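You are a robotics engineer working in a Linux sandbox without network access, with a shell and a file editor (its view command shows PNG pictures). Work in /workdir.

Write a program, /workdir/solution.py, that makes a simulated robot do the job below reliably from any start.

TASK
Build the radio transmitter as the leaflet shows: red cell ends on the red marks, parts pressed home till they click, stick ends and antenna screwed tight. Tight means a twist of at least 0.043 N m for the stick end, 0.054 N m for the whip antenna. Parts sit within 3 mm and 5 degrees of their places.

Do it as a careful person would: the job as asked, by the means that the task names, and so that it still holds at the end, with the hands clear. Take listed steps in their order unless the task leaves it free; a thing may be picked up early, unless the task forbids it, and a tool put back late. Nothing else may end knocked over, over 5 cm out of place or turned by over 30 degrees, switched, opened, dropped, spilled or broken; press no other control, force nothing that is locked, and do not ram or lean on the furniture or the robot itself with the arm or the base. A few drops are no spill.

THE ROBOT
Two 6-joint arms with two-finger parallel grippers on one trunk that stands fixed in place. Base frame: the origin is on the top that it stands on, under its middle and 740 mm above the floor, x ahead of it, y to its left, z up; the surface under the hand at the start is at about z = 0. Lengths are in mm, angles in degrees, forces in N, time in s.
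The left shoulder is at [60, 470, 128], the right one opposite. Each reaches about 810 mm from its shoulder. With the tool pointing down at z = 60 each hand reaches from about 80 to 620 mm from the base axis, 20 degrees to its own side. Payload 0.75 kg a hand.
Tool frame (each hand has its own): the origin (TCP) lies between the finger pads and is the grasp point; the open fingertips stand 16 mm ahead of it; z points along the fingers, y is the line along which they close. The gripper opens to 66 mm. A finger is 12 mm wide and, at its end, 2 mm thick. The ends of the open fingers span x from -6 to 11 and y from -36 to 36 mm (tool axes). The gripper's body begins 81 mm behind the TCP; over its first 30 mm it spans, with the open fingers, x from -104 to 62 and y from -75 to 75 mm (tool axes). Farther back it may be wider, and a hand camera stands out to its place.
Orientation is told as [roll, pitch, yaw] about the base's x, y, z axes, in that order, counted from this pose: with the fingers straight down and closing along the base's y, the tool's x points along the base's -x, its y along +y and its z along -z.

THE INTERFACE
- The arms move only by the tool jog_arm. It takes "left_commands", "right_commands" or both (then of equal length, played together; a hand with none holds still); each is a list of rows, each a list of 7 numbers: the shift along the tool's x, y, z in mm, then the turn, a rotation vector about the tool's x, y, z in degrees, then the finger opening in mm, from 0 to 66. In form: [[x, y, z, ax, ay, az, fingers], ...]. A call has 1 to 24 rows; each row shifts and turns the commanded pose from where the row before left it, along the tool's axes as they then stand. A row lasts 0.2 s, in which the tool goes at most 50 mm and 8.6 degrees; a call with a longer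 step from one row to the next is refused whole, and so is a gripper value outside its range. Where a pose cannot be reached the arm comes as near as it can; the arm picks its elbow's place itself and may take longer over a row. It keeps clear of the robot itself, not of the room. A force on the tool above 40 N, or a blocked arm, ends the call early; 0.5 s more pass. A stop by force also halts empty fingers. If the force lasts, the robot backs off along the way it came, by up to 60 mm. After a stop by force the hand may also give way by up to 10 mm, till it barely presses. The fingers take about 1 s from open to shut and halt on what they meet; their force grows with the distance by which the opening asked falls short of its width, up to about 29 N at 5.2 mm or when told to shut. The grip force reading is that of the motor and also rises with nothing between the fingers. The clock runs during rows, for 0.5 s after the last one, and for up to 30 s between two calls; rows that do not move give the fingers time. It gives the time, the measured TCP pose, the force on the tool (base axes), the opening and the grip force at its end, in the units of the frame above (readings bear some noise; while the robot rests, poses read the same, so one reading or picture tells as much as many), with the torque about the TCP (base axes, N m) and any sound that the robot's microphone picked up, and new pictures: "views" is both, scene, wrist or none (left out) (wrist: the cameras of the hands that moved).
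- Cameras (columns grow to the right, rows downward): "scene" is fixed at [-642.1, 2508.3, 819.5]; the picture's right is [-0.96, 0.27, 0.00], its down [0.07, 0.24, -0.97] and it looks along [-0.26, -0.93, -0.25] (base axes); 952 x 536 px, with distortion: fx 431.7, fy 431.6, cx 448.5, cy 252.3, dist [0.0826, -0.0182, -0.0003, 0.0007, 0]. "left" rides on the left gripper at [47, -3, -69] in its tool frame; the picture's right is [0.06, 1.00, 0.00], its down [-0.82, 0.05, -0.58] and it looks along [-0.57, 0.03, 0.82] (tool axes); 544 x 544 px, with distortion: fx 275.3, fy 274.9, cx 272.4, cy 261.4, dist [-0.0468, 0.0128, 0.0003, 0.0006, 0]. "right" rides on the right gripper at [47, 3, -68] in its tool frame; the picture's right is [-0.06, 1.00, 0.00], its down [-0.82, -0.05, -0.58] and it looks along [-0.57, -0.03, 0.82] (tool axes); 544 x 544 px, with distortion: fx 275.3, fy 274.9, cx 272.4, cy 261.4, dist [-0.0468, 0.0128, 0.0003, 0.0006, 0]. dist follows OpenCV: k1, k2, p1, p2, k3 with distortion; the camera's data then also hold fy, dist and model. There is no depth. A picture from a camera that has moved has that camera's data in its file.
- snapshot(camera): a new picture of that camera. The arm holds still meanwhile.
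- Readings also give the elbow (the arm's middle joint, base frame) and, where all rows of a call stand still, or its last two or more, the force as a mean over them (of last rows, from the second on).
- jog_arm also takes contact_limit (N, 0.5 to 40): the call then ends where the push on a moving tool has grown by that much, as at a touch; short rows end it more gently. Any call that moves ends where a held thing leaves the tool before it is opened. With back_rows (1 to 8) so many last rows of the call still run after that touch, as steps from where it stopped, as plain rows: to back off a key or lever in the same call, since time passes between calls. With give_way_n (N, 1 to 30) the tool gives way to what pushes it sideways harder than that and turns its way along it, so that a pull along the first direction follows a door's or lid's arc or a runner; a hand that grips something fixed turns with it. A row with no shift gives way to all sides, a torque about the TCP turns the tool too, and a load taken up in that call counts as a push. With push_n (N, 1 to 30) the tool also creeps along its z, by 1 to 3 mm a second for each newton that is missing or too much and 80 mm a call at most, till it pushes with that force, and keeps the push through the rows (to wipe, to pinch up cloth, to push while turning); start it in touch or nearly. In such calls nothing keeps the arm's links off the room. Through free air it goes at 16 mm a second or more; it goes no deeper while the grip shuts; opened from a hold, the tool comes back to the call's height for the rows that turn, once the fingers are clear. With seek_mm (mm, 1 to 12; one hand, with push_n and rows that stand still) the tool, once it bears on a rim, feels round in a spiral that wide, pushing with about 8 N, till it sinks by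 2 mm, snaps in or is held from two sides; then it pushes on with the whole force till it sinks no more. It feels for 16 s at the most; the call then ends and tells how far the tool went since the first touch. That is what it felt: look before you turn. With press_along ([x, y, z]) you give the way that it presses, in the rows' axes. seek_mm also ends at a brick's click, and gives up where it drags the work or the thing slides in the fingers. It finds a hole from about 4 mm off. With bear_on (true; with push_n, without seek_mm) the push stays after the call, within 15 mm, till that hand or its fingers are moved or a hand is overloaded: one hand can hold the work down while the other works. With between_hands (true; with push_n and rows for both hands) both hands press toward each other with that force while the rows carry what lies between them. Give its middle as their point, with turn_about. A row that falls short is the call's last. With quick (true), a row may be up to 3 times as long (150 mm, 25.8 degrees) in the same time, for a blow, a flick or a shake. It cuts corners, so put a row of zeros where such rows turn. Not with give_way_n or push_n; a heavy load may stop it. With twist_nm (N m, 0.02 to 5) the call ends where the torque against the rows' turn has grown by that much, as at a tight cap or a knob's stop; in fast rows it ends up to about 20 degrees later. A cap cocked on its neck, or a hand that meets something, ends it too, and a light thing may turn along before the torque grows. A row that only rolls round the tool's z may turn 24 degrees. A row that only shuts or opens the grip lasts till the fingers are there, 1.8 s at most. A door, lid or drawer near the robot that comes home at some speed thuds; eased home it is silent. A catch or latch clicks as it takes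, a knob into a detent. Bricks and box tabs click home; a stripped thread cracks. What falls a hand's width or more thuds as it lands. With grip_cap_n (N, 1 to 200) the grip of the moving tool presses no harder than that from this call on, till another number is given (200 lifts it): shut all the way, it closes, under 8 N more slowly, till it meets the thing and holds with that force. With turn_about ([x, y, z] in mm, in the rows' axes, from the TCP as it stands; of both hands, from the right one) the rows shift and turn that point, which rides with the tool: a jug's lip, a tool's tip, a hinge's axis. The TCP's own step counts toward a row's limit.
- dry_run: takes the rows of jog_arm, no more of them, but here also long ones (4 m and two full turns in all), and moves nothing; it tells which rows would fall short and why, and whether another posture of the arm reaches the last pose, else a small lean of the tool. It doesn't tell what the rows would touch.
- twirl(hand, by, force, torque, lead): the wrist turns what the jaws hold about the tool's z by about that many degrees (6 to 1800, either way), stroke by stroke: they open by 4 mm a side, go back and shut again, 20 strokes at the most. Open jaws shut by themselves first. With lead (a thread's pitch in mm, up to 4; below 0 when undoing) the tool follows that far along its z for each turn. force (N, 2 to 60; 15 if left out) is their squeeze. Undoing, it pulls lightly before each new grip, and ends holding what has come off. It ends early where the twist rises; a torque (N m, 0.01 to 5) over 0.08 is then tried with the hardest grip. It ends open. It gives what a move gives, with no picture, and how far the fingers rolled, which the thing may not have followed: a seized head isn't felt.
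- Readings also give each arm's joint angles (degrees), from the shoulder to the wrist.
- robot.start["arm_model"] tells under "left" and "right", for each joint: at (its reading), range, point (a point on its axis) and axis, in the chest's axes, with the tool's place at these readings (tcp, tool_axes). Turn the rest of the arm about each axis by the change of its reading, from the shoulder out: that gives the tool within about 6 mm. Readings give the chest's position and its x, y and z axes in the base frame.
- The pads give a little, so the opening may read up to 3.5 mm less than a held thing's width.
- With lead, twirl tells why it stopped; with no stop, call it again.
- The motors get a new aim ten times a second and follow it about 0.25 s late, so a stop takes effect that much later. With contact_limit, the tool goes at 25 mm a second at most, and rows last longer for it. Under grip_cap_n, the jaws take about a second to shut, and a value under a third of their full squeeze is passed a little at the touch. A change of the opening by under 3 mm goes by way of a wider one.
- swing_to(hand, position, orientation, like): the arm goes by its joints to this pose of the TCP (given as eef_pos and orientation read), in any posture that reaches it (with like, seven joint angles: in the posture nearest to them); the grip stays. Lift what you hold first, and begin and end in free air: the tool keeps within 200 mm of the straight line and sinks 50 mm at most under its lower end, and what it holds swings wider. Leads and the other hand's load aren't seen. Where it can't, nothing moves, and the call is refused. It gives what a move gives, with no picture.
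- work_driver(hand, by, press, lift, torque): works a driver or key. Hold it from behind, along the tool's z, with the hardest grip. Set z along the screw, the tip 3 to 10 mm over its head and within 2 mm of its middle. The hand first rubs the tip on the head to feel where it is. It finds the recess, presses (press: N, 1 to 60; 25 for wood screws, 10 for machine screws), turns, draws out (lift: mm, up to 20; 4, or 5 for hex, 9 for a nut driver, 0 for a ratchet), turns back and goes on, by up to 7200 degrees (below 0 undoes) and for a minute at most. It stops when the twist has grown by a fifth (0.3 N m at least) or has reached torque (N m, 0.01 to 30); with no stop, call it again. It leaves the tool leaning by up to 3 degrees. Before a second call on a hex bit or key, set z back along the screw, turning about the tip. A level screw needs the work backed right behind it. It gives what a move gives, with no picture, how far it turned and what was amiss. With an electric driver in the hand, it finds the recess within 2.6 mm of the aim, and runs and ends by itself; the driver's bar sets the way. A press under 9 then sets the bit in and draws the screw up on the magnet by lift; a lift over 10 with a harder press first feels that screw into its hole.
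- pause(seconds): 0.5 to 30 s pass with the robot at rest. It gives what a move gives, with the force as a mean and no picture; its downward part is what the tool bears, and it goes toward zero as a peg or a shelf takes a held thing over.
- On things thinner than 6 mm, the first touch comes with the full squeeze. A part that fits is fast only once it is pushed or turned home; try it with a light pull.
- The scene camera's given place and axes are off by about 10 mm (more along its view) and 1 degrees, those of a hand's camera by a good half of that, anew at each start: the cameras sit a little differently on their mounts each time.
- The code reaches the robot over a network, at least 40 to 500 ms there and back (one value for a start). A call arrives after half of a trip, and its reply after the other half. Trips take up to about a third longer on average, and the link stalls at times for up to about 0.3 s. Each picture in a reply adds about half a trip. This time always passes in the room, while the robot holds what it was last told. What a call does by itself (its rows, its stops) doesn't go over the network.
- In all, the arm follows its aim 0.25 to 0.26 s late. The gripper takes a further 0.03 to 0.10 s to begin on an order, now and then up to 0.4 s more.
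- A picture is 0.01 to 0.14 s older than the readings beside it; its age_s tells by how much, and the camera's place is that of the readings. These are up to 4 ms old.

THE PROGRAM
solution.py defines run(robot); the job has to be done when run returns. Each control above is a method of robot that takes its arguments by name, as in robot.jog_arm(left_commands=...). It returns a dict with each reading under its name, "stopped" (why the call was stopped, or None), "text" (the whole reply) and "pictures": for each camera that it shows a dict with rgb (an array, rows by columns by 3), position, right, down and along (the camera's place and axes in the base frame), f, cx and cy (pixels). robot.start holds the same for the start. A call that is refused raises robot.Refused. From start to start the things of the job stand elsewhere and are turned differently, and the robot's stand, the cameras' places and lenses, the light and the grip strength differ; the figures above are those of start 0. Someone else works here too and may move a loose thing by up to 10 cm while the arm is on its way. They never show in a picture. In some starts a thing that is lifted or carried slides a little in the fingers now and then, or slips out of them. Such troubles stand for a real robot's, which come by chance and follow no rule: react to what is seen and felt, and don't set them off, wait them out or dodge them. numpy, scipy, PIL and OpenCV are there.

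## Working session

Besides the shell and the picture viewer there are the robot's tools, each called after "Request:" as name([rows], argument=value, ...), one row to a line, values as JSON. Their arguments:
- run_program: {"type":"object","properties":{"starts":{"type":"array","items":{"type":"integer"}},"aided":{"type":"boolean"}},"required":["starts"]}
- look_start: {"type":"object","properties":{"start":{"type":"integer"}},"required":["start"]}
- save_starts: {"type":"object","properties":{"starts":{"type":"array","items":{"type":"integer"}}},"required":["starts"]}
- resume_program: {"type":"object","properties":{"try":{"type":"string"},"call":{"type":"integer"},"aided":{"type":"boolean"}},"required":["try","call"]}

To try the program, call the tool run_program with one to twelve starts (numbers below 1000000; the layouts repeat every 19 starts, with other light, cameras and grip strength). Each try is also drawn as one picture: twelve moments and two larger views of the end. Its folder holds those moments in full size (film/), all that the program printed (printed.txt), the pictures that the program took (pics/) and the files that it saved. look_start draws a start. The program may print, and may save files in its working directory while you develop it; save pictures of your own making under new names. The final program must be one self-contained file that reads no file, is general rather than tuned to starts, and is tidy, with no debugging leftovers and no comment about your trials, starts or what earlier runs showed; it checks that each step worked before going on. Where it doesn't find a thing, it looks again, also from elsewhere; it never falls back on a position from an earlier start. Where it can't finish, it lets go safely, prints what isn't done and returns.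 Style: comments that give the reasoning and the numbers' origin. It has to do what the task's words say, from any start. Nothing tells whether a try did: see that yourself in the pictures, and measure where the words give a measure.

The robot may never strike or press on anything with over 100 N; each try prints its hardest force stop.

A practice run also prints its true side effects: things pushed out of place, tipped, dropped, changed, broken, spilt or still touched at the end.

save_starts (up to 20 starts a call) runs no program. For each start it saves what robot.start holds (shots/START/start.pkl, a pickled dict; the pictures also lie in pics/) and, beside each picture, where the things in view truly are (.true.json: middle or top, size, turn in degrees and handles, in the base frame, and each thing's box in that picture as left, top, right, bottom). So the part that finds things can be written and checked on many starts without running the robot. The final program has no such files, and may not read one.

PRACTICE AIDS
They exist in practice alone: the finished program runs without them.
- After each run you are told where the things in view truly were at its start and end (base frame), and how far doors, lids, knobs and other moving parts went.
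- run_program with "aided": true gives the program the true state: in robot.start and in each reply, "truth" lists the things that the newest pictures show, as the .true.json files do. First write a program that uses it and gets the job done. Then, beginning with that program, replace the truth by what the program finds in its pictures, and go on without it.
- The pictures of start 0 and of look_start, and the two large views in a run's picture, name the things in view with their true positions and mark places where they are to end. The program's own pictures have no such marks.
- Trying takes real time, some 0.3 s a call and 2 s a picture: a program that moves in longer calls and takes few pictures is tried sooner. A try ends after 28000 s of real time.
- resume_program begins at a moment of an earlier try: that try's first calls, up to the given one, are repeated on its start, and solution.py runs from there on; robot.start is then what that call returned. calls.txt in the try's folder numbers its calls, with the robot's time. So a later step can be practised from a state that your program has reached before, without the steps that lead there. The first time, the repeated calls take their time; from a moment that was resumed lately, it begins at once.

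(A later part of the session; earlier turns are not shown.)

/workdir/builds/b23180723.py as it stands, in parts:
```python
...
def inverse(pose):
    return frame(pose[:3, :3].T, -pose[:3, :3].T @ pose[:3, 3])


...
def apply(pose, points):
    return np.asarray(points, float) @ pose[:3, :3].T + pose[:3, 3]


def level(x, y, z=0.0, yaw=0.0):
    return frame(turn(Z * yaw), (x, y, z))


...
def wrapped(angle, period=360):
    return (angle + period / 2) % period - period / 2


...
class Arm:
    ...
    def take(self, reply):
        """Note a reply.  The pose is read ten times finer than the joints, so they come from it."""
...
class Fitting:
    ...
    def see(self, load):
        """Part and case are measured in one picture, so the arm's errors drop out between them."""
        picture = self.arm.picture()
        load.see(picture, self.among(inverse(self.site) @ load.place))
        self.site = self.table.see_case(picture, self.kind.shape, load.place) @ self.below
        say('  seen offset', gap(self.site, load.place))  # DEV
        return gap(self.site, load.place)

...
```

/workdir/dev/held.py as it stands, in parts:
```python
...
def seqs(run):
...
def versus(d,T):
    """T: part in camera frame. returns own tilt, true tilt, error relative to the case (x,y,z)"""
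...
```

```bash
cd /workdir; sed -E 's/^\[[0-9]+ [0-9]+s\] //; s/ +/ /g; s/\[ /[/g' runs/023_start45/log.txt | awk '{print}' | cut -c1-110 | sed -n '1,62p;82,124p'
```

```text
stretch 452.74 [55.19 19.17 94.55 -0.21 66.12 0.53]
j2+4 dq [-0.18 2.31 0.11 0.11 -0.12 -0.62] lag [-0.16 -0.32 -0.2 0.05 -0.05 -0.05]
hold dq [-0.01 0.02 -0.01 -0. -0.01 -0.01] lag [-0.15 -0.33 -0.19 0.05 -0.04 -0.04]
j6+3 dq [-0.01 0.05 -0.02 0.01 -0.02 2.89] lag [-0.14 -0.39 -0.17 0.05 -0.02 0.07]
j6-3 dq [-0.05 -0.03 0.08 0.11 -0.05 -2.69] lag [-0.09 -0.35 -0.24 -0.06 0.03 -0.24]
j1+1 dq [0.87 0.11 -0.06 -0.11 0.06 0.01] lag [0.05 -0.46 -0.18 0.05 -0.03 -0.25]
j1-1 dq [-0.56 -0.04 0.08 -0.11 -0.04 0.08] lag [-0.39 -0.42 -0.26 0.15 0.02 -0.33]
 j2+.2 dq [-0.31 0.04 0. 0.09 -0.04 -0.45] lag [-0.08 -0.26 -0.26 0.06 0.06 0.12]
 j2+.2 dq [-0.01 0.06 -0. 0. 0.05 0.09] lag [-0.07 -0.12 -0.26 0.06 0.01 0.03]
 j2+.2 dq [0. 0.57 -0. -0. 0.13 0. ] lag [-0.07 -0.49 -0.26 0.06 -0.12 0.03]
 j2+.2 dq [0.01 0.02 -0.01 0. -0.01 0.01] lag [-0.08 -0.31 -0.24 0.06 -0.12 0.02]
 j2+.2 dq [-0.01 0.01 0.13 -0. -0.34 -0.01] lag [-0.07 -0.12 -0.37 0.06 0.22 0.03]
 j2+.2 dq [0. 0.32 -0.03 -0. 0.31 0. ] lag [-0.08 -0.24 -0.34 0.06 -0.09 0.03]
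 j2+1 fast dq [-0.02 1.2 -0. -0.01 -0. -0.02] lag [-0.05 -0.45 -0.33 0.07 -0.09 0.05]
 j2+1 slow dq [-0.05 0.6 0.02 0.1 -0.22 -0.09] lag [-0.01 -0.05 -0.36 -0.04 0.14 0.13]
j2-3.5 dq [0.04 -1.12 -0.13 -0.1 0.25 0.08] lag [-0.05 -2.43 -0.23 0.07 -0.11 0.05]
 j2-.2 dq [0.03 -0.43 -0. 0. 0.03 0.03] lag [-0.08 -2.2 -0.23 0.06 -0.14 0.02]
 j2-.2 dq [-0.01 -0.09 0.04 -0. -0.05 -0.01] lag [-0.07 -2.3 -0.27 0.06 -0.09 0.03]
 j2-.2 dq [-0. -0.3 -0.03 0. 0.03 -0. ] lag [-0.07 -2.2 -0.24 0.06 -0.13 0.03]
 j2-.2 dq [0.01 -0.07 -0. -0.01 -0.03 -0.09] lag [-0.08 -2.33 -0.24 0.07 -0.1 0.12]
 j2-1 fast dq [0.02 -0.96 -0.06 0.01 0.12 0.01] lag [-0.09 -2.38 -0.18 0.06 -0.21 0.11]
 j2-1 slow dq [-0.08 -0.91 -0.08 0. 0.09 -0.08] lag [-0.01 -2.47 -0.09 0.06 -0.31 0.19]
j3+4 dq [-0.04 -0.41 3.96 0.09 -0.35 -0.07] lag [0.03 -2.06 -0.05 -0.03 0.05 0.26]
hold dq [0.01 -0.05 0.07 0. -0.03 0.01] lag [0.02 -2.01 -0.13 -0.03 0.07 0.26]
j6+3 dq [-0.03 -0.05 -0. 0.04 0.25 2.85] lag [0.05 -1.97 -0.12 -0.07 -0.18 0.41]
j6-3 dq [0. -0.04 0.03 0. 0.01 -2.39] lag [0.05 -1.92 -0.15 -0.07 -0.19 -0.2 ]
j1+1 dq [0.76 0.04 -0.04 -0.01 0. -0.13] lag [0.28 -1.96 -0.11 -0.06 -0.19 -0.07]
j1-1 dq [-0.65 -0.09 0.09 -0.01 -0.01 -0.15] lag [-0.06 -1.88 -0.21 -0.04 -0.18 0.08]
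 j3+.2 dq [-0.01 -0.06 0.07 -0. -0.11 -0.01] lag [-0.05 -1.82 -0.07 -0.04 -0.08 0.09]
 j3+.2 dq [-0.02 -0.01 0.06 -0. 0.05 -0.02] lag [-0.04 -1.81 0.06 -0.04 -0.12 0.11]
 j3+.2 dq [-0.01 -0.05 0.22 -0. -0.16 -0.01] lag [-0.02 -1.75 0.04 -0.04 0.04 0.12]
 j3+.2 dq [0.07 -0.06 0.37 -0.11 -0.21 0.01] lag [-0.09 -1.69 -0.13 0.08 0.25 0.11]
 j3+.2 dq [0. -0.06 0.09 -0. 0.47 0. ] lag [-0.09 -1.63 -0.01 0.08 -0.22 0.1 ]
 j3+.2 dq [0.01 -0. -0.04 0. 0.04 0.01] lag [-0.1 -1.62 0.22 0.08 -0.27 0.1 ]
 j3+1 fast dq [-0.01 -0.02 0.97 -0.01 -0.15 -0.01] lag [-0.09 -1.6 0.25 0.08 -0.11 0.1 ]
 j3+1 slow dq [-0.01 -0. 0.93 -0.02 -0.23 -0.1 ] lag [-0.08 -1.6 0.32 0.1 0.11 0.21]
j3-3.5 dq [-0.06 -0.06 -2.85 0.04 0.21 0.22] lag [-0.01 -1.54 -0.33 0.06 -0.09 -0.01]
 j3-.2 dq [0. -0.04 -0.04 0. -0.12 0. ] lag [-0.02 -1.51 -0.49 0.06 0.03 -0.02]
 j3-.2 dq [-0.01 -0.05 -0.01 -0. -0.04 -0.01] lag [-0.01 -1.46 -0.68 0.06 0.07 -0.01]
 j3-.2 dq [0.01 -0.02 -0.11 0. -0.07 0.01] lag [-0.02 -1.44 -0.76 0.06 0.14 -0.02]
 j3-.2 dq [-0.03 0.01 -0.64 -0. 0.23 -0.03] lag [0.01 -1.46 -0.32 0.06 -0.09 0.02]
 j3-1 fast dq [-0.03 -0.05 -0.79 0.22 -0.06 -0.12] lag [0.04 -1.41 -0.53 -0.16 -0.03 0.13]
 j3-1 slow dq [0.06 -0.02 -1.14 -0.11 0.16 0. ] lag [-0.02 -1.39 -0.39 -0.05 -0.19 0.13]
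j1+4 dq [4.08 0.02 -0.13 -0.21 0.12 0.37] lag [-0.1 -1.41 -0.25 0.16 -0.3 -0.24]
hold dq [0.04 -0.05 0.03 0. -0.08 0.04] lag [-0.15 -1.36 -0.29 0.16 -0.22 -0.29]
j6+3 dq [0.04 0.07 -0.13 0.06 0.07 2.61] lag [-0.19 -1.43 -0.16 0.09 -0.29 0.1 ]
j6-3 dq [-0.04 0.01 -0.06 0.05 0.04 -2.65] lag [-0.15 -1.44 -0.1 0.05 -0.33 -0.24]
j3+1 dq [-0.01 -0.08 0.9 0. -0.32 -0.01] lag [-0.14 -1.36 0. 0.05 -0.01 -0.24]
j3-1 dq [0. -0.01 -0.42 -0. 0.03 0. ] lag [-0.14 -1.35 -0.58 0.05 -0.04 -0.24]
 j1+.2 dq [0.04 0.04 -0.46 0. 0.23 0.04] lag [0.02 -1.39 -0.11 0.05 -0.26 -0.27]
 j1+.2 dq [0.01 -0.05 0.06 0.1 -0.01 -0.33] lag [0.21 -1.34 -0.17 -0.06 -0.26 0.05]
 j1+.2 dq [0.15 -0.05 -0.06 0. 0. 0.05] lag [0.25 -1.29 -0.12 -0.06 -0.26 -0. ]
 j1+.2 dq [0.23 0.02 -0.1 0. 0.08 0.03] lag [0.22 -1.32 -0.02 -0.06 -0.33 -0.03]
 j1+.2 dq [0.19 -0.02 0.04 -0. -0.01 -0.11] lag [0.23 -1.29 -0.05 -0.05 -0.32 0.08]
 j1+.2 dq [0.18 0.02 0. -0. -0.03 -0.02] lag [0.26 -1.32 -0.06 -0.05 -0.29 0.1 ]
 j1+1 fast dq [1.05 0. -0.03 0. 0.02 0.05] lag [0.21 -1.32 -0.03 -0.06 -0.32 0.06]
 j1+1 slow dq [0.97 -0.02 0.03 0.11 -0.11 0.02] lag [0.24 -1.3 -0.07 -0.17 -0.2 0.04]
j1-3.5 dq [-3.09 -0.03 -0.03 -0.22 0.16 0. ] lag [-0.17 -1.27 -0.03 0.05 -0.37 0.03]
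 j1-.2 dq [-0.16 0.06 -0.17 0. 0.12 0.04] lag [-0.21 -1.32 0.14 0.05 -0.48 -0. ]
 j1-.2 dq [-0.31 -0.11 0.18 0.11 -0.26 -0.06] lag [-0.09 -1.21 -0.04 -0.06 -0.22 0.05]
 j1-.2 dq [-0.24 0.02 0.01 -0. -0.03 -0.04] lag [-0.06 -1.23 -0.05 -0.06 -0.19 0.09]
 j1-.2 dq [-0.12 0.04 -0.06 -0. 0.02 -0.12] lag [-0.14 -1.27 0.01 -0.05 -0.21 0.21]
 j5-.2 dq [0.01 0.05 -0.1 -0.1 -0.35 0.05] lag [-0.07 -1.13 0.02 0.17 -0.36 0. ]
 j5-.2 dq [0.03 -0.07 0.09 0.11 -0.23 -0.01] lag [-0.1 -1.06 -0.08 0.06 -0.33 0.01]
 j5-1 fast dq [0.01 0.03 -0.05 0. -0.79 0.01] lag [-0.11 -1.1 -0.03 0.06 -0.54 -0. ]
 j5-1 slow dq [-0.11 -0.04 0.12 0.11 -1.37 -0.15] lag [-0. -1.05 -0.15 -0.05 -0.17 0.14]
stretch 573.00 [54.94 45.55 49.2 -0.09 85.19 -0.1 ]
j2+4 dq [-0.08 4.27 -0.39 0.09 0.12 -0.09] lag [-0.07 -0.63 -0.44 -0.05 0.12 0.22]
hold dq [0.04 0.01 0.03 -0.1 -0.05 0.04] lag [-0.1 -0.65 -0.47 0.05 0.16 0.17]
j6+3 dq [-0.02 0.18 -0.3 0.01 0.44 2.87] lag [-0.09 -0.82 -0.17 0.04 -0.27 0.3 ]
j6-3 dq [-0.01 0.06 -0.11 0.03 0.04 -2.3 ] lag [-0.08 -0.88 -0.06 0.01 -0.32 -0.4 ]
j1+1 dq [0.84 0.08 -0.08 -0.03 -0. -0.36] lag [0.08 -0.96 0.02 0.04 -0.31 -0.04]
j1-1 dq [-0.76 -0.01 0.02 0. -0.01 0.04] lag [-0.15 -0.95 0. 0.03 -0.3 -0.07]
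 j2+.2 dq [-0.01 0.02 0.05 -0. -0.27 -0.01] lag [-0.14 -0.77 -0.04 0.03 -0.04 -0.06]
 j2+.2 dq [-0.05 0.05 0.05 -0. 0. -0.05] lag [-0.09 -0.62 -0.09 0.04 -0.04 -0.02]
 j2+.2 dq [0. 0.03 0.43 0. -0.36 0. ] lag [-0.1 -0.46 -0.52 0.04 0.32 -0.02]
 j2+.2 dq [-0.02 0.11 0.14 0.1 0.05 -0.03] lag [-0.08 -0.36 -0.65 -0.06 0.26 0.01]
 j2+.2 dq [0. 0.31 -0.05 -0.1 0.04 0.01] lag [-0.08 -0.47 -0.61 0.04 0.22 -0. ]
 j2+.2 dq [0. 0.02 0.03 -0. -0.04 0. ] lag [-0.08 -0.29 -0.64 0.04 0.27 -0. ]
 j2+1 fast dq [-0.01 0.98 -0.37 -0. 0.29 -0.02] lag [-0.07 -0.27 -0.26 0.04 -0.02 0.01]
 j2+1 slow dq [0.05 0.23 -0.4 -0.14 0.27 0.56] lag [-0.12 0.5 0.14 0.18 -0.29 -0.55]
j2-3.5 dq [0. -0.36 0.45 0.15 -0.29 -0.51] lag [-0.12 -2.64 -0.32 0.03 -0. -0.04]
 j2-.2 dq [-0.01 -0.14 0.18 -0. -0.14 -0.01] lag [-0.11 -2.7 -0.49 0.03 0.14 -0.03]
 j2-.2 dq [-0.06 -0.03 -0.31 -0.01 0.44 -0.06] lag [-0.05 -2.88 -0.18 0.04 -0.3 0.03]
 j2-.2 dq [0. -0.06 -0.11 0. 0.07 0. ] lag [-0.05 -3.02 -0.07 0.04 -0.37 0.03]
 j2-.2 dq [0. -0.24 -0.07 0. 0. 0. ] lag [-0.05 -2.98 0. 0.04 -0.37 0.02]
 j2-1 fast dq [-0.03 -1.1 -0.17 -0. -0.03 -0.03] lag [-0.03 -2.88 0.17 0.04 -0.35 0.05]
 j2-1 slow dq [0.02 -1.01 0.13 0. -0.13 0.02] lag [-0.05 -2.88 0.04 0.04 -0.22 0.03]
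j3+4 dq [0.02 -0.13 4.11 0. -0.19 0.02] lag [-0.07 -2.75 -0.07 0.04 -0.03 0.01]
hold dq [0. -0.02 -0.04 -0. 0.06 -0. ] lag [-0.07 -2.73 -0.04 0.04 -0.09 0.01]
j6+3 dq [0.01 -0.07 0.06 0.04 -0.18 2.98] lag [-0.07 -2.66 -0.1 -0.01 0.09 0.03]
j6-3 dq [-0.03 -0.06 0.23 -0.02 -0.09 -2.81] lag [-0.05 -2.6 -0.33 0.02 0.17 -0.16]
j1+1 dq [0.78 0. 0.08 0.1 0.02 -0.03] lag [0.18 -2.6 -0.41 -0.08 0.16 -0.14]
j1-1 dq [-0.6 -0.19 0.41 -0.01 -0.23 -0.1 ] lag [-0.23 -2.42 -0.82 -0.07 0.38 -0.04]
 j3+.2 dq [0.01 -0.05 0.31 0. -0.26 0.01] lag [-0.24 -2.37 -0.93 -0.07 0.64 -0.05]
 j3+.2 dq [-0.04 -0.08 0.01 -0.21 0.27 -0.02] lag [-0.2 -2.29 -0.74 0.13 0.38 -0.03]
 j3+.2 dq [-0.01 -0.04 -0.07 -0. 0.41 -0.01] lag [-0.19 -2.25 -0.47 0.13 -0.04 -0.01]
 j3+.2 dq [-0.01 0.02 -0.02 -0. -0. -0.01] lag [-0.18 -2.27 -0.25 0.14 -0.04 -0.01]
 j3+.2 dq [-0.02 -0.1 0.2 -0. -0.09 -0.01] lag [-0.16 -2.16 -0.25 0.14 0.06 0.01]
 j3+.2 dq [0.01 -0.06 0.57 0. -0.3 0.01] lag [-0.17 -2.1 -0.62 0.14 0.36 -0. ]
 j3+1 fast dq [-0.09 0.05 0.76 0.19 0.09 -0.11] lag [-0.08 -2.15 -0.37 -0.05 0.26 0.1 ]
 j3+1 slow dq [-0.02 -0.49 0.86 -0.06 0.13 0.28] lag [-0.06 -1.66 -0.23 0.01 0.14 -0.18]
j3-3.5 dq [0.01 0.02 -3.12 -0.11 0.11 0.02] lag [-0.07 -1.68 -0.61 0.12 0.03 -0.2 ]
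 j3-.2 dq [-0. -0.05 -0.02 -0. -0.04 -0. ] lag [-0.06 -1.63 -0.79 0.12 0.07 -0.19]
 j3-.2 dq [-0.01 0.02 -0.63 -0. 0.21 -0.01] lag [-0.06 -1.65 -0.37 0.12 -0.14 -0.19]
```

```bash
cd /workdir; for s in 38 39 40 41 42 43 44 45 46 47; do echo -n "$s: "; grep -h "ENTERED\|NO SNAP" runs/022_start$s/log.txt | sed -E 's/^\[[0-9]+ [0-9]+s\] +//; s/ENTERED //; s/ [0-9.]+$//' | tr '\n' ';'; echo; done; grep -h -B1 BLOCKED runs/022_start*/log.txt | grep -v "^--" | paste - - | sed -E 's/\[[0-9]+ [0-9]+s\] +//g; s/seen offset//; s/ +/ /g' | awk '{print $(NF-1), $0}' | sort | cut -c1-90
```

```text
38: screen 0;button 0;button 0;wheel 0;wheel 0;cell 0;cell 0;
39: screen 0;button 2;button 1;wheel 0;wheel 0;cell 0;cell 3;cover 0;gimbal 0;gimbal 0;bezel 0;bezel 0;stick end 0;stick end 0;antenna 1;
40: screen 0;button 0;button 0;wheel 0;wheel 0;cell 0;cell 0;
41: screen 0;button 0;button 0;wheel 0;wheel 0;cell 0;cell 0;
42: screen 0;button 0;button 0;wheel 0;wheel 0;cell 0;cell 0;cover 0;gimbal 0;gimbal 2;bezel 0;bezel 0;stick end 0;stick end 0;antenna 1;
43: screen 0;button 0;button 0;wheel 0;wheel 0;cell 0;cell 0;
44: screen 0;button 0;button 0;wheel 0;wheel 0;cell 0;cell 0;
45: screen 0;button 2;button 1;wheel 0;wheel 0;cell 0;cell 1;
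46: screen 3;button 0;button 0;wheel 0;wheel 0;cell 0;cell 1;
47: screen 1;button 0;button 0;wheel 0;wheel 1;cell 2;cell 0;
antenna  [ 0.67 -0.11 38.34 0.07 -0.2 0.07]	BLOCKED antenna 38.37
antenna  [ 2.81 0.36 46.52 0.05 -0.71 0.12]	BLOCKED antenna 46.60
button  [ 0.22 -0.7 28.38 -0.23 -0.24 -0.03]	BLOCKED button 28.44
button  [ 0.29 -1.13 28.2 -2.49 -0.29 -0.19]	BLOCKED button 28.55
button  [ 0.41 -1.16 28.13 -1.83 0.01 -0.01]	BLOCKED button 28.35
button  [ 0.45 -1.42 27.95 -3.45 0.22 0.19]	BLOCKED button 28.40
button  [ 0.5 -0.65 28.85 -1.01 0.41 0.16]	BLOCKED button 29.03
button  [ 1.19 -0.43 31.63 -0.44 -0.3 0.04]	BLOCKED button 31.72
button  [ 1.86 2.63 29.2 0.43 -0.39 -0.26]	BLOCKED button 29.31
button  [ 2.06 -0.32 31.58 0.41 -0.41 -0.43]	BLOCKED button 31.69
button  [ 3.3 0.29 33.21 -0.16 -18.17 0.46]	BLOCKED button 35.77
button  [ 3.47 0.42 37.62 -0.28 -4.78 0.56]	BLOCKED button 38.33
button  [ 5.31 -0.49 28.71 -1.03 -19.81 0.21]	BLOCKED button 31.60
cell  [ 0.52 -1.12 29.25 0.09 0.27 -0.06]	BLOCKED cell 29.42
cell  [-0.15 0.42 29.09 0.17 0.48 0.37]	BLOCKED cell 29.40
cell  [-0.44 0.21 33.46 -0.13 1.33 0.03]	BLOCKED cell 34.24
cell  [-0.61 -0.2 29.88 -0.01 0.09 0.01]	BLOCKED cell 29.93
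cell  [-0.61 0.13 31.14 0.11 0.41 0.11]	BLOCKED cell 31.39
cell  [-0.7 0.2 33.67 0.16 1.63 -0.13]	BLOCKED cell 34.62
cell  [-0.71 0.96 30.8 0.04 1.09 -0.03]	BLOCKED cell 31.42
cell  [-0.91 0.58 30.93 -0.26 1.02 -0.31]	BLOCKED cell 31.55
cell  [-2.55 -0.22 25.19 0.19 5.28 0.47]	BLOCKED cell 28.21
cover  [ 1.69 -0.21 29.59 -0.01 -1.32 0.01]	BLOCKED cover 31.44
cover  [ 1.92 -0.91 31.74 -0.44 0.45 -0.26]	BLOCKED cover 32.49
cover  [ 2.24 -0.34 28.51 -0.3 -2.17 -0.22]	BLOCKED cover 31.64
cover  [ 2.64 -0.29 29.29 -0.1 -1.13 -0.2 ]	BLOCKED cover 30.90
cover  [-3.03 -1.4 26.21 -0.29 3.37 0.84]	BLOCKED cover 31.01
gimbal  [-0.43 -1.84 29.54 -0.73 0.02 0.26]	BLOCKED gimbal 29.80
gimbal  [-0.47 -1.81 28.9 -1.81 0.39 -0.52]	BLOCKED gimbal 29.67
screen  [ 0.01 -0.69 28.05 -0.78 -0.38 -0.15]	BLOCKED screen 28.43
screen  [ 0.12 -0.06 29.3 0.16 -0.21 -0.07]	BLOCKED screen 29.43
screen  [ 0.83 2.6 29.97 1.55 -0.25 -0.24]	BLOCKED screen 30.53
screen  [ 1.14 2.17 30.13 0.9 -0.19 -0.01]	BLOCKED screen 30.47
wheel  [ 0.38 0.67 38.97 0.68 -0.17 -0.19]	BLOCKED wheel 39.10
```

```bash
cd /workdir; grep -H "TROUBLE" runs/022_start*/log.txt | sed 's/runs.022_start//; s/.log.txt//' | cut -c1-110 | grep -v "no cover"; for s in 39 42; do grep -E "ENTERED cover|BLOCKED cover|DONE cover" runs/022_start$s/log.txt; done; f=$(grep -l "BLOCKED cover" runs/022*/log.txt); echo $f; grep -A75 "PLAN cover" $f | grep -v "   case\|STATE\|   held" | sed -E 's/ +/ /g' | cut -c1-110 | head -90
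```

```text
38:[101 412s] TROUBLE the button does not go into its place
38:[163 634s] TROUBLE the button is not where it was
38:[274 1063s] TROUBLE the cover is not where it was
39:[263 1053s] TROUBLE the cover does not go into its place
40:[195 735s] TROUBLE the cover is not where it was
41:[189 748s] TROUBLE the cover is not where it was
42:[104 438s] TROUBLE the wheel is not where it was
43:[174 787s] TROUBLE the right arm was stopped: stopped in row 7 (right hand): the held thing left the tool; 
43:[247 1124s] TROUBLE the cover is not where it was
44:[174 747s] TROUBLE the cover is not where it was
45:[48 278s] TROUBLE the screen is not where it was
45:[232 986s] TROUBLE a pose is out of reach
45:[285 1207s] TROUBLE the cover is not where it was
46:[202 753s] TROUBLE a pose is out of reach
46:[253 988s] TROUBLE the cover is not where it was
46:[303 1247s] TROUBLE the cover is not where it was
47:[202 786s] TROUBLE the cover is not where it was
[233 922s]   BLOCKED cover 31.01
[241 954s]   BLOCKED cover 31.44
[248 984s]   BLOCKED cover 31.64
[255 1017s]   BLOCKED cover 30.90
[262 1049s]   BLOCKED cover 32.49
[301 1225s]   ENTERED cover 0 20.04
[305 1240s]   DONE cover True snap
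[206 789s]   ENTERED cover 0 25.90
[209 798s]   DONE cover True snap
runs/022_start39/log.txt
[215 858s] PLAN cover [468.21 19.02] right 0 -20 4.35 [ 0. -42.] 180.00
[217 867s] part 0.80 106.60 [ 0.09 0.86 0.3 0.01 0.01 -0.11]
[220 873s] down [0.4 0.57 0.03]
[223 886s] seen offset [-0.14 0.27 56.35 0.44 -0.36 0.17]
[224 890s] seen offset [ 1.41 -0.8 42.39 -0.59 -0.16 0.28]
[225 894s] seen offset [-1.06 0.85 40.62 0.25 0.44 -0.44]
[226 898s] seen offset [-1.03 -0.01 40.87 0.11 0.18 -0.34]
[227 902s] peck [ 1.57 -0.37 37.36 -0.2 -0.18 0.01]
[228 904s] lower to 32.36 [ 1.2 -0.51 33.5 -0.01 -0.17 0.09] F [1.1 1.3 1. ]
[229 907s] lower to 28.50 [ 1.41 -0.59 30.04 -0.09 -0.18 -0.01] F [0.7 1.2 2.3]
[230 911s] lower to 25.04 [ 1.66 -0.64 26.62 -0.08 -0.09 0.01] F [0.1 1.8 1. ]
[231 914s] lower to 21.62 [ 1.47 -0.76 23.35 -0.18 -0.17 0.2 ] F [0.6 1.9 2.4]
[232 919s] lower to 18.90 [ 1.42 -1.37 20.39 -0.27 -0.18 -0. ] F [0. 1.7 1.3]
[233 922s] SLID
[233 922s] seen offset [-3.03 -1.4 26.21 -0.29 3.37 0.84]
[233 922s] BLOCKED cover 31.01
[235 930s] SLID
[235 931s] seen offset [ 8.18 -0.29 39.14 -0.24 -2.83 -0.91]
[236 935s] seen offset [-1.33 -0.73 40.5 -0.21 -0.65 0.32]
[237 939s] seen offset [ 0.03 -0.05 41.95 -0.06 -0.22 -0.03]
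[238 943s] peck [-0.13 0.08 35.37 0. 0.35 -0.12]
[239 946s] lower to 30.37 [ 0.74 -0.62 31.57 -0.02 0.18 0.11] F [0.3 0.6 3.1]
[240 951s] lower to 26.57 [ 1.45 -0.98 30.23 -0.12 -0.02 0.1 ] F [-0.8 0.8 3.7]
[241 954s] seen offset [ 1.69 -0.21 29.59 -0.01 -1.32 0.01]
[241 954s] BLOCKED cover 31.44
[243 963s] seen offset [-0.14 -0.23 43.74 -0.17 0.37 0.31]
[244 968s] seen offset [ 0.05 -0.01 41.37 0.16 -0.18 -0.01]
[245 971s] peck [ 0.8 -0.3 35.96 -0.1 -0.19 -0.15]
[246 975s] lower to 30.96 [ 0.59 -0.34 31.39 -0. -0.07 0.19] F [1.5 0.5 1.6]
[247 979s] lower to 26.39 [ 1.3 -0.72 29.52 -0.21 -0.47 0.08] F [0.4 0.8 3.7]
[248 984s] seen offset [ 2.24 -0.34 28.51 -0.3 -2.17 -0.22]
[248 984s] BLOCKED cover 31.64
[250 995s] seen offset [-0.27 0. 42.57 0.02 -0.23 0.51]
[251 1000s] seen offset [-0.56 0.05 42.25 0.07 0.1 0.05]
[252 1003s] peck [ 0.44 -0.32 35.56 0.08 0.09 -0. ]
[253 1007s] lower to 30.56 [ 0.45 0.05 31.64 -0.1 0.07 -0.21] F [1.8 0.5 3.7]
[254 1012s] lower to 26.64 [ 1.74 -0.65 29.79 -0.22 -0.29 0.09] F [0. 1.9 2.9]
[255 1017s] seen offset [ 2.64 -0.29 29.29 -0.1 -1.13 -0.2 ]
[255 1017s] BLOCKED cover 30.90
[257 1028s] seen offset [-0.32 0.98 43.8 0.08 0.22 0.16]
[258 1032s] seen offset [-0.01 -0.19 40.85 -0. 0.39 -0.07]
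--
[287 1175s] PLAN cover [136.99 148.19] left 180 0 0.00 [ 0. -42.] 180.00
[289 1188s] part 0.81 125.74 [ 0.67 0.89 0.09 -0.03 0.01 -0. ]
[292 1193s] down [0.27 0.01 0.28]
[295 1205s] seen offset [-0.01 -1.26 56.75 -0.72 0.16 -0.17]
[296 1209s] seen offset [ 0.05 0.09 42.44 -0.24 0.25 0.13]
[297 1213s] peck [ 0.36 0.67 34.6 0.17 0.06 0.01]
[298 1215s] lower to 29.60 [-0.12 0.46 29.31 -0.02 0.05 -0.11] F [ 0.2 -1.8 0.9]
[299 1218s] lower to 24.31 [ 0.02 -0.13 23.64 -0.21 0.05 -0.24] F [ 1.4 -2.3 1.7]
[300 1222s] lower to 18.90 [-0.37 0.28 19.7 0.09 0.06 -0.24] F [-0.7 -1.2 3.8]
[301 1225s] seen offset [ 0.6 0.53 19.14 -0.01 0.64 0.15]
[301 1225s] ENTERED cover 0 20.04
[302 1230s] * jog_arm None ['heard: snap']
[302 1230s] press 10 [264.13 4.21 29.94] F [ 1.9 -2.8 7.3] snap
[305 1240s] LEFT AT cover 0.24 38.90 [ 0.04 -0.51 24.6 0.36 0.05 -0.09]
[305 1240s] DONE cover True snap
[305 1240s] PLAN gimbal [308.69 316.39] left 270 0 2.22 [-56. 16.] 180.00
[306 1246s] part 0.95 141.84 [-0.91 0.41 0.81 0.07 -0.02 -0.21]
[309 1252s] down [0.92 0.75 0.34]
[312 1265s] seen offset [ 0.82 2.67 49.7 0.02 0.2 0.92]
[313 1269s] seen offset [ 1.39 -0.93 32.16 0.92 -0.16 -0.95]
[314 1272s] seen offset [ 0.01 -0.26 31.83 -0.03 -0.19 0.14]
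[315 1275s] peck [-0.75 -0.08 29.42 -0.03 0.11 0.03]
[316 1279s] lower to 24.42 [-0.53 -0.11 28.72 0.07 0.11 -0.07] F [-2. 3.4 8. ]
[317 1282s] seen offset [-0.14 0.05 26.33 0.6 0.07 -0.01]
[317 1282s] ENTERED gimbal 0 26.57
[320 1291s] LEFT AT gimbal 0.83 118.13 [-0.16 -0.68 20.46 -1.72 0.15 -0.05]
[320 1291s] DONE gimbal True 
[320 1291s] PLAN gimbal [393.32 174.74] left 270 -10 3.94 [56. 16.] 180.00
[321 1294s] part 0.92 141.92 [-0.24 -0.07 0.45 0.03 -0.01 0.01]
[324 1300s] down [0.1 0.02 0.6 ]
[327 1312s] seen offset [-0.09 0.69 47.43 -0.23 -0.03 0.2 ]
[328 1316s] seen offset [-0.69 -0.07 34.68 -0.66 0.22 -0.17]
[329 1320s] peck [ 0.02 -0.77 27.02 -0.15 0.03 -0.15]
[330 1324s] lower to 22.02 [-0.32 -0.82 22.31 -0.05 0.14 0.32] F [ 2.1 -2.4 1.4]
[331 1327s] lower to 18.50 [-0.8 -1.04 19.7 -0.05 0.14 0.11] F [0. 0.2 9.7]
[332 1331s] seen offset [-0.69 -0.93 19.43 0.47 0.08 0.17]
[332 1331s] ENTERED gimbal 0 19.62
[335 1340s] LEFT AT gimbal 0.91 120.08 [-0.55 -0.03 19.89 0.54 -0.04 0.13]
[335 1340s] DONE gimbal True 
[335 1344s] PLAN bezel [149.6 -12.04] right 90 -10 5.31 [56. 16.] 90.00
[337 1357s] part 0.82 163.29 [-0.01 0.65 -0.13 -0.12 -0.03 -0.08]
[340 1363s] down [0.29 0.32 0.26]
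[343 1376s] seen offset [-1.35 1.36 60.1 -0.15 -0.1 0.07]
```

```bash
cd /workdir/dev; awk '/PLAN button/{c++} c==1' ../runs/022_start38/log.txt | grep -v "   case\|STATE" | sed -E 's/change \[[^]]*\] //; s/ +/ /g' | cut -c1-110 | head -48; python - <<'E'
from held import *
run='/workdir/runs/022_start38'
for s in seqs(run):
    if s[0]['kind'].name=='button':
        for d in s:
            d['arm'].take(d['reply']);a,b,e=versus(d,d['fit']);tr=d['reply']['truth'];c=[t for t in tr if 'case' in t['name']];bt=[t for t in tr if 'button' in t['name']]
            if c:
                P=level(*c[0]['centre'][:2],0,c[0]['yaw'])@level(0,-6);q=min(((apply(inverse(P),t['centre']),t['yaw']-c[0]['yaw']) for t in bt),key=lambda p:np.hypot(abs(p[0][0])-78,p[0][1]-59))
                print(d['n'],'tilt %.1f true %s'%(a,b),'err',e,'true rel',q[0],round(wrapped(q[1],180),1))
        print()
E
```

```text
[63 308s] PLAN button [ 220.33 -310.28] right 270 0 0.10 [78. 59.] 180.00
[65 317s] part 0.81 56.38 [ 0.89 -1.2 0.04 0.01 0.01 5.03]
[68 320s] down [0.37 0.24 0.06]
[70 326s] held 0.76 50.13 vs ideal [-0.08 -0.65 0.71 -0.45 0.23 -0.09] w 14.80
[71 332s] held 0.58 38.24 vs ideal [-0.12 -1.07 0.36 -0.82 0.28 0.07] w 14.80
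[71 332s] seen offset [-0.31 1.32 47.39 -0.38 -0.07 -0.13]
[72 336s] held 0.67 43.65 vs ideal [ 0.18 1.16 0.82 4.04 -0.33 0.17] w 14.80
[72 336s] seen offset [-0.01 2.61 33.62 5.14 -0.5 0.08]
[73 339s] SLID
[73 339s] held 0.64 42.18 vs ideal [-0.33 5.01 0.43 14.61 0.62 0.67] w 14.80
[73 339s] seen offset [ 0.13 2.86 32.63 10.59 0.76 0.63]
[74 343s] held 0.56 36.08 vs ideal [-0.39 4.07 0.49 12.55 0.85 0.98] w 14.80
[74 343s] seen offset [ 0.79 -0.53 34.2 -2.12 0.29 0.52]
[75 346s] peck [-0.49 0.8 28.22 0.15 0.14 0.04]
[76 348s] lower to 23.22 [ 0.48 -0.27 28.18 -0.25 -0.15 -0.2 ] F [-2.8 -1.5 12.9]
[77 350s] held 0.68 44.32 vs ideal [-0.44 3.39 0.29 11.03 0.98 1.18] w 14.80
[77 350s] seen offset [ 0.41 -1.16 28.13 -1.83 0.01 -0.01]
[77 350s] BLOCKED button 28.35
[79 355s] held 0.64 41.37 vs ideal [-0.47 3.55 0.36 11.36 1.06 1.07] w 14.80
[79 355s] seen offset [ 0.49 0.69 33.63 0.18 0.01 -0.37]
[80 357s] peck [ 0.05 -0.67 28.57 -0.14 -0.06 0.25]
[81 359s] lower to 23.57 [ 0.32 -0.81 28.28 -0.23 -0.17 -0.23] F [-0.1 -0.4 10. ]
[82 362s] held 0.65 42.46 vs ideal [-0.46 3.63 0.43 11.38 0.96 1.36] w 14.80
[82 362s] seen offset [ 0.22 -0.7 28.38 -0.23 -0.24 -0.03]
[82 362s] BLOCKED button 28.44
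[84 366s] held 0.51 33.41 vs ideal [-0.62 4.29 0.66 12.75 1.31 1.33] w 14.80
[84 366s] seen offset [ 0.78 0.07 36.08 1.34 0.28 0.15]
[85 369s] peck [ 0.12 0.1 28.56 -0.21 0.31 -0.03]
[86 371s] lower to 23.56 [ 0.27 -0.01 28.59 -0.22 0.01 -0.06] F [-2.7 -1.9 10.5]
[87 373s] held 0.67 42.99 vs ideal [-0.43 3.25 0.37 10.48 0.97 1.17] w 14.80
[87 373s] seen offset [ 0.29 -1.13 28.2 -2.49 -0.29 -0.19]
[87 373s] BLOCKED button 28.55
[89 377s] held 0.54 34.99 vs ideal [-0.31 3.89 0.55 11.85 0.7 1.04] w 14.80
[89 377s] seen offset [-1.31 2.4 32.56 1.69 0.03 -0.08]
[90 381s] held 0.49 31.79 vs ideal [ 0.1 4.71 0.8 13.58 -0.07 -0.2 ] w 14.80
[90 381s] seen offset [-1.31 -0.65 35.5 1.88 -1.05 -1.32]
[91 385s] held 0.57 37.34 vs ideal [-0.07 5.76 1.21 15.82 0.23 0.26] w 14.80
[91 385s] seen offset [ 0.72 1.54 33.6 2.05 0.1 0.34]
[92 388s] peck [ 0.65 -0.26 28.46 -0.09 0.39 0.18]
[93 391s] lower to 23.46 [ 0.6 -0.36 28.67 -0.08 0.29 0.01] F [1.4 3.8 1.2]
[94 394s] held 0.64 42.01 vs ideal [-0.12 5.32 1.12 14.86 0.32 0.53] w 14.80
[94 394s] seen offset [ 0.5 -0.65 28.85 -1.01 0.41 0.16]
[94 394s] BLOCKED button 29.03
[96 398s] held 0.55 36.29 vs ideal [-0.52 4.31 0.62 12.73 1.07 1.25] w 14.80
[96 398s] seen offset [ 0.97 -1.31 36.44 -2.3 0.62 0.5 ]
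[97 402s] held 0.54 35.19 vs ideal [-0.51 4.2 0.63 12.66 1.07 1.13] w 14.80
[97 402s] seen offset [ 0.06 -0.19 34.41 -0.18 0.07 -0.03]
[98 405s] peck [-0.24 0.82 28.36 0.32 0.06 -0.02]
70 tilt 0.5 true 0 err [nan nan nan] true rel [263.  37.  14.] 4.0
71 tilt 0.3 true 1 err [ 0.33  0.59 -0.11] true rel [78. 57. 61.] 0.0
72 tilt 5.2 true 1 err [ 0.13 -0.4   0.06] true rel [78. 58. 47.] 0.0
73 tilt 10.7 true 4 err [ 0.68 -2.38 -0.1 ] true rel [77. 61. 46.] 0.0
74 tilt 2.1 true 14 err [ 0.14 -1.97 -0.3 ] true rel [77. 61. 48.] -1.0
77 tilt 1.8 true 13 err [ 0.58 -1.27 -0.38] true rel [77. 61. 42.] -2.0
79 tilt 0.2 true 11 err [ 0.51 -1.65 -0.87] true rel [77. 60. 48.] -2.0
82 tilt 0.3 true 11 err [ 0.84 -1.36 -0.13] true rel [77. 61. 42.] -2.0
84 tilt 1.4 true 11 err [ 0.15 -1.76 -0.42] true rel [77. 61. 50.] -1.0
87 tilt 2.5 true 13 err [ 0.77 -1.46 -0.31] true rel [77. 61. 42.] -2.0
89 tilt 1.7 true 10 err [ 0.31 -2.    0.05] true rel [79. 59. 46.] -1.0
90 tilt 2.1 true 12 err [ 0.56 -1.91 -0.01] true rel [79. 62. 49.] -2.0
91 tilt 2.1 true 14 err [ 0.26 -3.06  0.09] true rel [77. 61. 47.] 0.0
94 tilt 1.1 true 16 err [ 0.4  -2.59 -0.65] true rel [77. 62. 43.] -1.0
96 tilt 2.4 true 15 err [ 0.89 -2.23 -0.08] true rel [76. 62. 50.] -1.0
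97 tilt 0.2 true 13 err [ 0.92 -1.85 -0.09] true rel [77. 61. 48.] -1.0
100 tilt 3.4 true 13 err [ 0.5  -1.39 -0.58] true rel [77. 61. 42.] -1.0
102 tilt 10.3 true 10 err [nan nan nan] true rel [263.  37.  14.] 4.0

132 tilt 0.8 true 0 err [nan nan nan] true rel [263.  37.  14.] 4.0
133 tilt 0.4 true 1 err [-0.    0.05  0.03] true rel [78. 57. 60.] -1.0
134 tilt 8.8 true 1 err [ 0.03 -0.25 -2.09] true rel [78. 59. 48.] 0.0
135 tilt 1.9 true 8 err [ 0.62  0.79 -1.76] true rel [78. 59. 47.] -1.0
136 tilt 0.3 true 6 err [ 0.14 -0.11 -2.02] true rel [78. 59. 50.] -1.0
140 tilt 0.5 true 6 err [ 1.    0.26 -1.95] true rel [77. 58. 40.] 0.0

153 tilt 0.5 true 0 err [nan nan nan] true rel [262.  36.  54.] 4.0
154 tilt 0.3 true 0 err [nan nan nan] true rel [   5. -156.   34.] -90.0

187 tilt 0.5 true 0 err [nan nan nan] true rel [78. 57. 34.] -1.0
188 tilt 0.7 true 0 err [ 0.11 -0.   -0.03] true rel [-78.  58.  60.] -1.0
189 tilt 0.8 true 0 err [0.25 0.46 0.3 ] true rel [-78.  58.  48.] 0.0
193 tilt 0.1 true 1 err [-0.16  1.33  0.96] true rel [78.1  58.37 34.  ] 0.0
```

```bash
cd /workdir/dev; cat held2.py; echo; cat hov.py; echo; cat t8.py
```

```text
from held import *
from multiprocessing import Pool
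def replay(run):
    rows=[]
    for s in seqs(run):
        arm,kind=s[0]['arm'],s[0]['kind'];load=Load.__new__(Load);load.kind,load.arm=kind,arm;load.check=lambda:None;load.grasp=Grasp(kind,arm,0,0)
        load.measured=False;load.pose=arm.chain.mount()@s[0]['fit']
        for i,d in enumerate(s):
            arm.take(d['reply']);pic=arm.picture();shape=None;g=load.pose
            if d['case'] is not None:
                t=Table();t.fitted=[Part(KINDS[k],P) for k,P in d['case'][3]]
                shape=Shape(kind.shape.spacing).add(kind.shape,np.eye(4)).add(t.assembly(),inverse(inverse(arm.chain.mount())@load.pose)@d['case'][4],edges=False)
            sup=[];core.say=lambda *a:sup.append(a[1]) if 'held' in a[0] else None
            load.see(pic,shape);T=inverse(arm.chain.mount())@load.pose;a,b,e=versus(d,T)
            # the tilt that truth tells includes a cell's roll
            rows.append((run[-2:],kind.name,d['n'],i,a,b,*e,sup[-1],g is not load.pose and i>0,T))
    return rows
if __name__=='__main__':
    R=sum(Pool(2).map(replay,sorted(sum((glob.glob('/workdir/runs/'+r+'*') for r in sys.argv[1:]),[]))),[]);pickle.dump(R,open('/workdir/tmp/held.pkl','wb'))
    for k in KINDS:
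        r=[x for x in R if x[1]==k and not (k=='cell' and x[5]>30)]
        if not r: continue
        A=np.array([x[4:11] for x in r],float);dt=abs(A[:,0]-A[:,1])
        print('%-10s n %3d tilt err mean %.2f >2.5: %2d  xy rms %.2f z mean %.2f sd %.2f support %.2f p10 %.2f slid %d'%(k,len(r),np.nanmean(dt),(dt>2.5).sum(),np.sqrt(np.nanmean(A[:,2]**2+A[:,3]**2)),np.nanmean(A[:,4]),np.nanstd(A[:,4]),A[:,5].mean(),np.percentile(A[:,5],10),A[:,6].sum()),' '.join('%s:%d%s'%(x[0],x[2],'S'*x[10]) for x in r if abs(x[4]-x[5])>2.5 or x[10])[:230])

# replay the close looks at loose parts
from held import *
from multiprocessing import Pool
def rp(run):
    C={c[0]:c for c in calls(run)};job=state(run,0);arms={a.side:a for a in job.arms};out=[]
    for f in fits(run):
        if f[1]!='pick' or (len(sys.argv)>2 and f[3] not in sys.argv[2:]): continue
        r=C[f[0]][3];arm=arms[[k for k in r['pictures'] if k!='scene'][0]];arm.take(r);pic=arm.picture();k=KINDS[f[3]];W=pic.camera@f[4]
        st=STANCES[5] if k is ANTENNA and W[2,3]>3 else STANDING[k];p=Part(k,W@level(3,-4,0,2),st);sup=[];core.say=lambda *a:sup.append(a[1])
        job.see_part(pic,p);out.append((run[-2:],f[0],k.name,sup[0],gap(W,p.pose)))
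    return out
R=sum(Pool(2).map(rp,sorted(glob.glob('/workdir/runs/'+sys.argv[1]+'*'))),[])
for k in KINDS:
    r=[x for x in R if x[2]==k]
    if r: print(k,len(r),np.percentile([x[3] for x in r],[0,10,50]),' '.join('%s:%d %.2f'%(x[0],x[1],x[3]) for x in r if x[3]<.65))

from core import *
from lay import things
KIND={k.name:k for k in LEAFLET};KIND['end']=END
def table_from_truth(T):
    t=Table()
    for x in T:
        if 'case' in x['name']: t.case=level(*x['centre'][:2],0,x['yaw'])@level(0,-6)
        elif x['name'] in NAMES: t.loose.append(Part(KIND[NAMES[x['name']]],level(*x['centre'][:2],5*('ant' in x['name']),x['yaw'])))
    return t
class R: pass
if __name__=='__main__':
  for s in map(int,sys.argv[1:]):
    r=R();r.start=pickle.load(open(f'/workdir/shots/{s}/start.pkl','rb'));arms=[Arm(r,k) for k in('left','right')];t=table_from_truth(things(s));o=[];t0=time.time()
    for kind in LEAFLET:
        sites=list(kind.sites)
        while sites and (ps:=[p for p in t.loose if p.kind is kind]):
            plan,p,site=min(((Planner(t,arms,p,site).best(),p,site) for p in ps for site in sites),key=lambda x:x[0].cost)
            if plan.cost==np.inf: o.append(kind.name[:3]+':NONE');t.loose.remove(p);sites.remove(site);continue
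            o.append('%s:%s%d%s(%.0f)'%(kind.name[:3],plan.grasp.arm.side[0],plan.grasp.lean,'>%d,%d'%tuple(plan.goal[:2,3]) if plan.relay else '',plan.cost))
            if plan.relay: p.pose=plan.goal
            else: t.loose.remove(p);sites.remove(site);t.fitted.append(Part(kind,plan.goal))
    print(s,'%.0fs'%(time.time()-t0),' '.join(o))
```

```bash
cd /workdir; grep -h "LEFT AT" runs/022_start*/log.txt | sed -E 's/\[[0-9]+ [0-9]+s\] +LEFT AT //; s/stick end/end/; s/[][]//g' | awk '{k=$1; n[k]++; s[k]=s[k] sprintf(" %.2f:%.1f/%.1f",$2,sqrt($4^2+$5^2),$6)} END{for(k in n) print k, s[k]}' | cut -c1-420; grep -h "press" runs/022_start*/log.txt | grep snap | awk '{print $4}' | sort -n | uniq -c
```

```text
end  0.93:0.9/61.8 0.87:0.9/59.8 0.82:0.3/62.1 0.86:1.0/61.4 0.85:0.9/61.0 0.90:1.1/60.4 0.94:1.0/59.5 0.89:1.0/58.9 0.90:0.5/58.5 0.91:0.5/58.1 0.92:0.2/56.9 0.86:0.4/62.1 0.90:0.8/62.2 0.80:0.6/63.1 0.76:0.3/62.7 0.85:0.2/62.0 0.82:0.2/61.4 0.78:0.3/60.5 0.80:0.4/59.9 0.78:0.1/59.7 0.85:0.3/58.5 0.98:0.3/58.0 0.87:0.5/61.5 0.93:0.2/62.5 0.78:0.2/62.9 0.77:0.6/62.0 0.78:0.2/61.2 0.74:0.4/60.8 0.71:0.1/60.3 0.66:0.4/
gimbal  0.83:0.7/20.5 0.91:0.6/19.9 0.87:0.2/20.6 0.91:0.2/20.8
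screen  0.92:0.4/20.9 0.93:0.4/21.1 0.93:0.4/21.8 0.96:0.3/21.6 0.92:0.3/21.2 0.97:0.5/20.8 0.96:0.4/20.8 0.93:0.8/21.4 0.96:0.2/20.8 0.96:0.3/20.8
cell  0.43:0.6/20.8 0.67:0.7/20.3 0.41:0.2/23.5 0.65:0.5/21.8 0.64:0.9/20.3 0.34:0.5/21.9 0.53:0.3/21.1 0.53:0.7/19.6 0.44:0.4/20.5 0.67:0.4/22.6 0.46:0.4/20.3 0.47:0.3/20.3 0.57:0.4/20.7 0.54:0.3/22.8 0.59:0.4/20.6 0.51:0.6/18.7 0.58:0.8/22.8 0.51:0.5/19.4 0.50:0.5/20.6 0.61:0.8/19.6
wheel  1.00:0.1/30.4 0.96:0.2/30.4 1.00:0.3/31.4 0.90:0.2/31.0 0.98:0.3/31.4 0.99:0.1/30.7 0.98:0.3/31.6 0.98:0.5/31.6 0.99:0.6/31.5 0.99:0.1/31.0 0.98:0.3/31.1 1.00:0.2/30.9 0.95:0.3/31.4 1.00:0.1/30.6 0.96:0.1/30.6 0.96:0.2/30.2 0.98:0.0/30.9 0.97:0.4/31.4 0.97:0.4/31.4 0.97:0.2/30.8
bezel  0.74:0.6/29.5 0.73:0.7/30.2 0.77:0.0/30.7 0.74:0.4/29.8
antenna  0.86:0.5/31.5 0.70:0.3/31.3 0.78:0.5/34.1 0.76:0.2/33.6 0.76:0.5/33.5 0.72:0.3/33.9 0.78:0.4/32.7 0.78:0.3/32.8 0.21:1.5/32.6 0.78:0.5/31.1 0.75:0.5/31.2 0.69:0.2/28.2 0.91:1.0/31.9 0.80:0.5/32.6 0.70:0.3/32.9 0.77:0.2/33.0 0.77:0.1/32.1 0.80:0.2/32.1 0.75:0.2/30.6 0.77:0.1/30.6 0.78:0.0/30.4 0.84:0.3/29.5
cover  0.24:0.5/24.6 0.17:0.7/25.7
button  0.72:0.6/19.8 0.65:0.1/20.8 0.61:0.2/21.2 0.76:0.3/20.8 0.63:0.2/20.5 0.72:0.3/21.0 0.60:0.3/20.3 0.63:0.4/20.9 0.76:0.5/21.4 0.74:0.2/21.0 0.60:0.1/20.4 0.74:0.3/20.3 0.66:0.5/24.6 0.70:0.2/20.3 0.73:0.1/20.6 0.55:0.0/20.2 0.71:0.4/20.9 0.65:0.2/20.1 0.60:0.2/20.5 0.79:0.3/20.1
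     10 10
     28 18
     13 25
```

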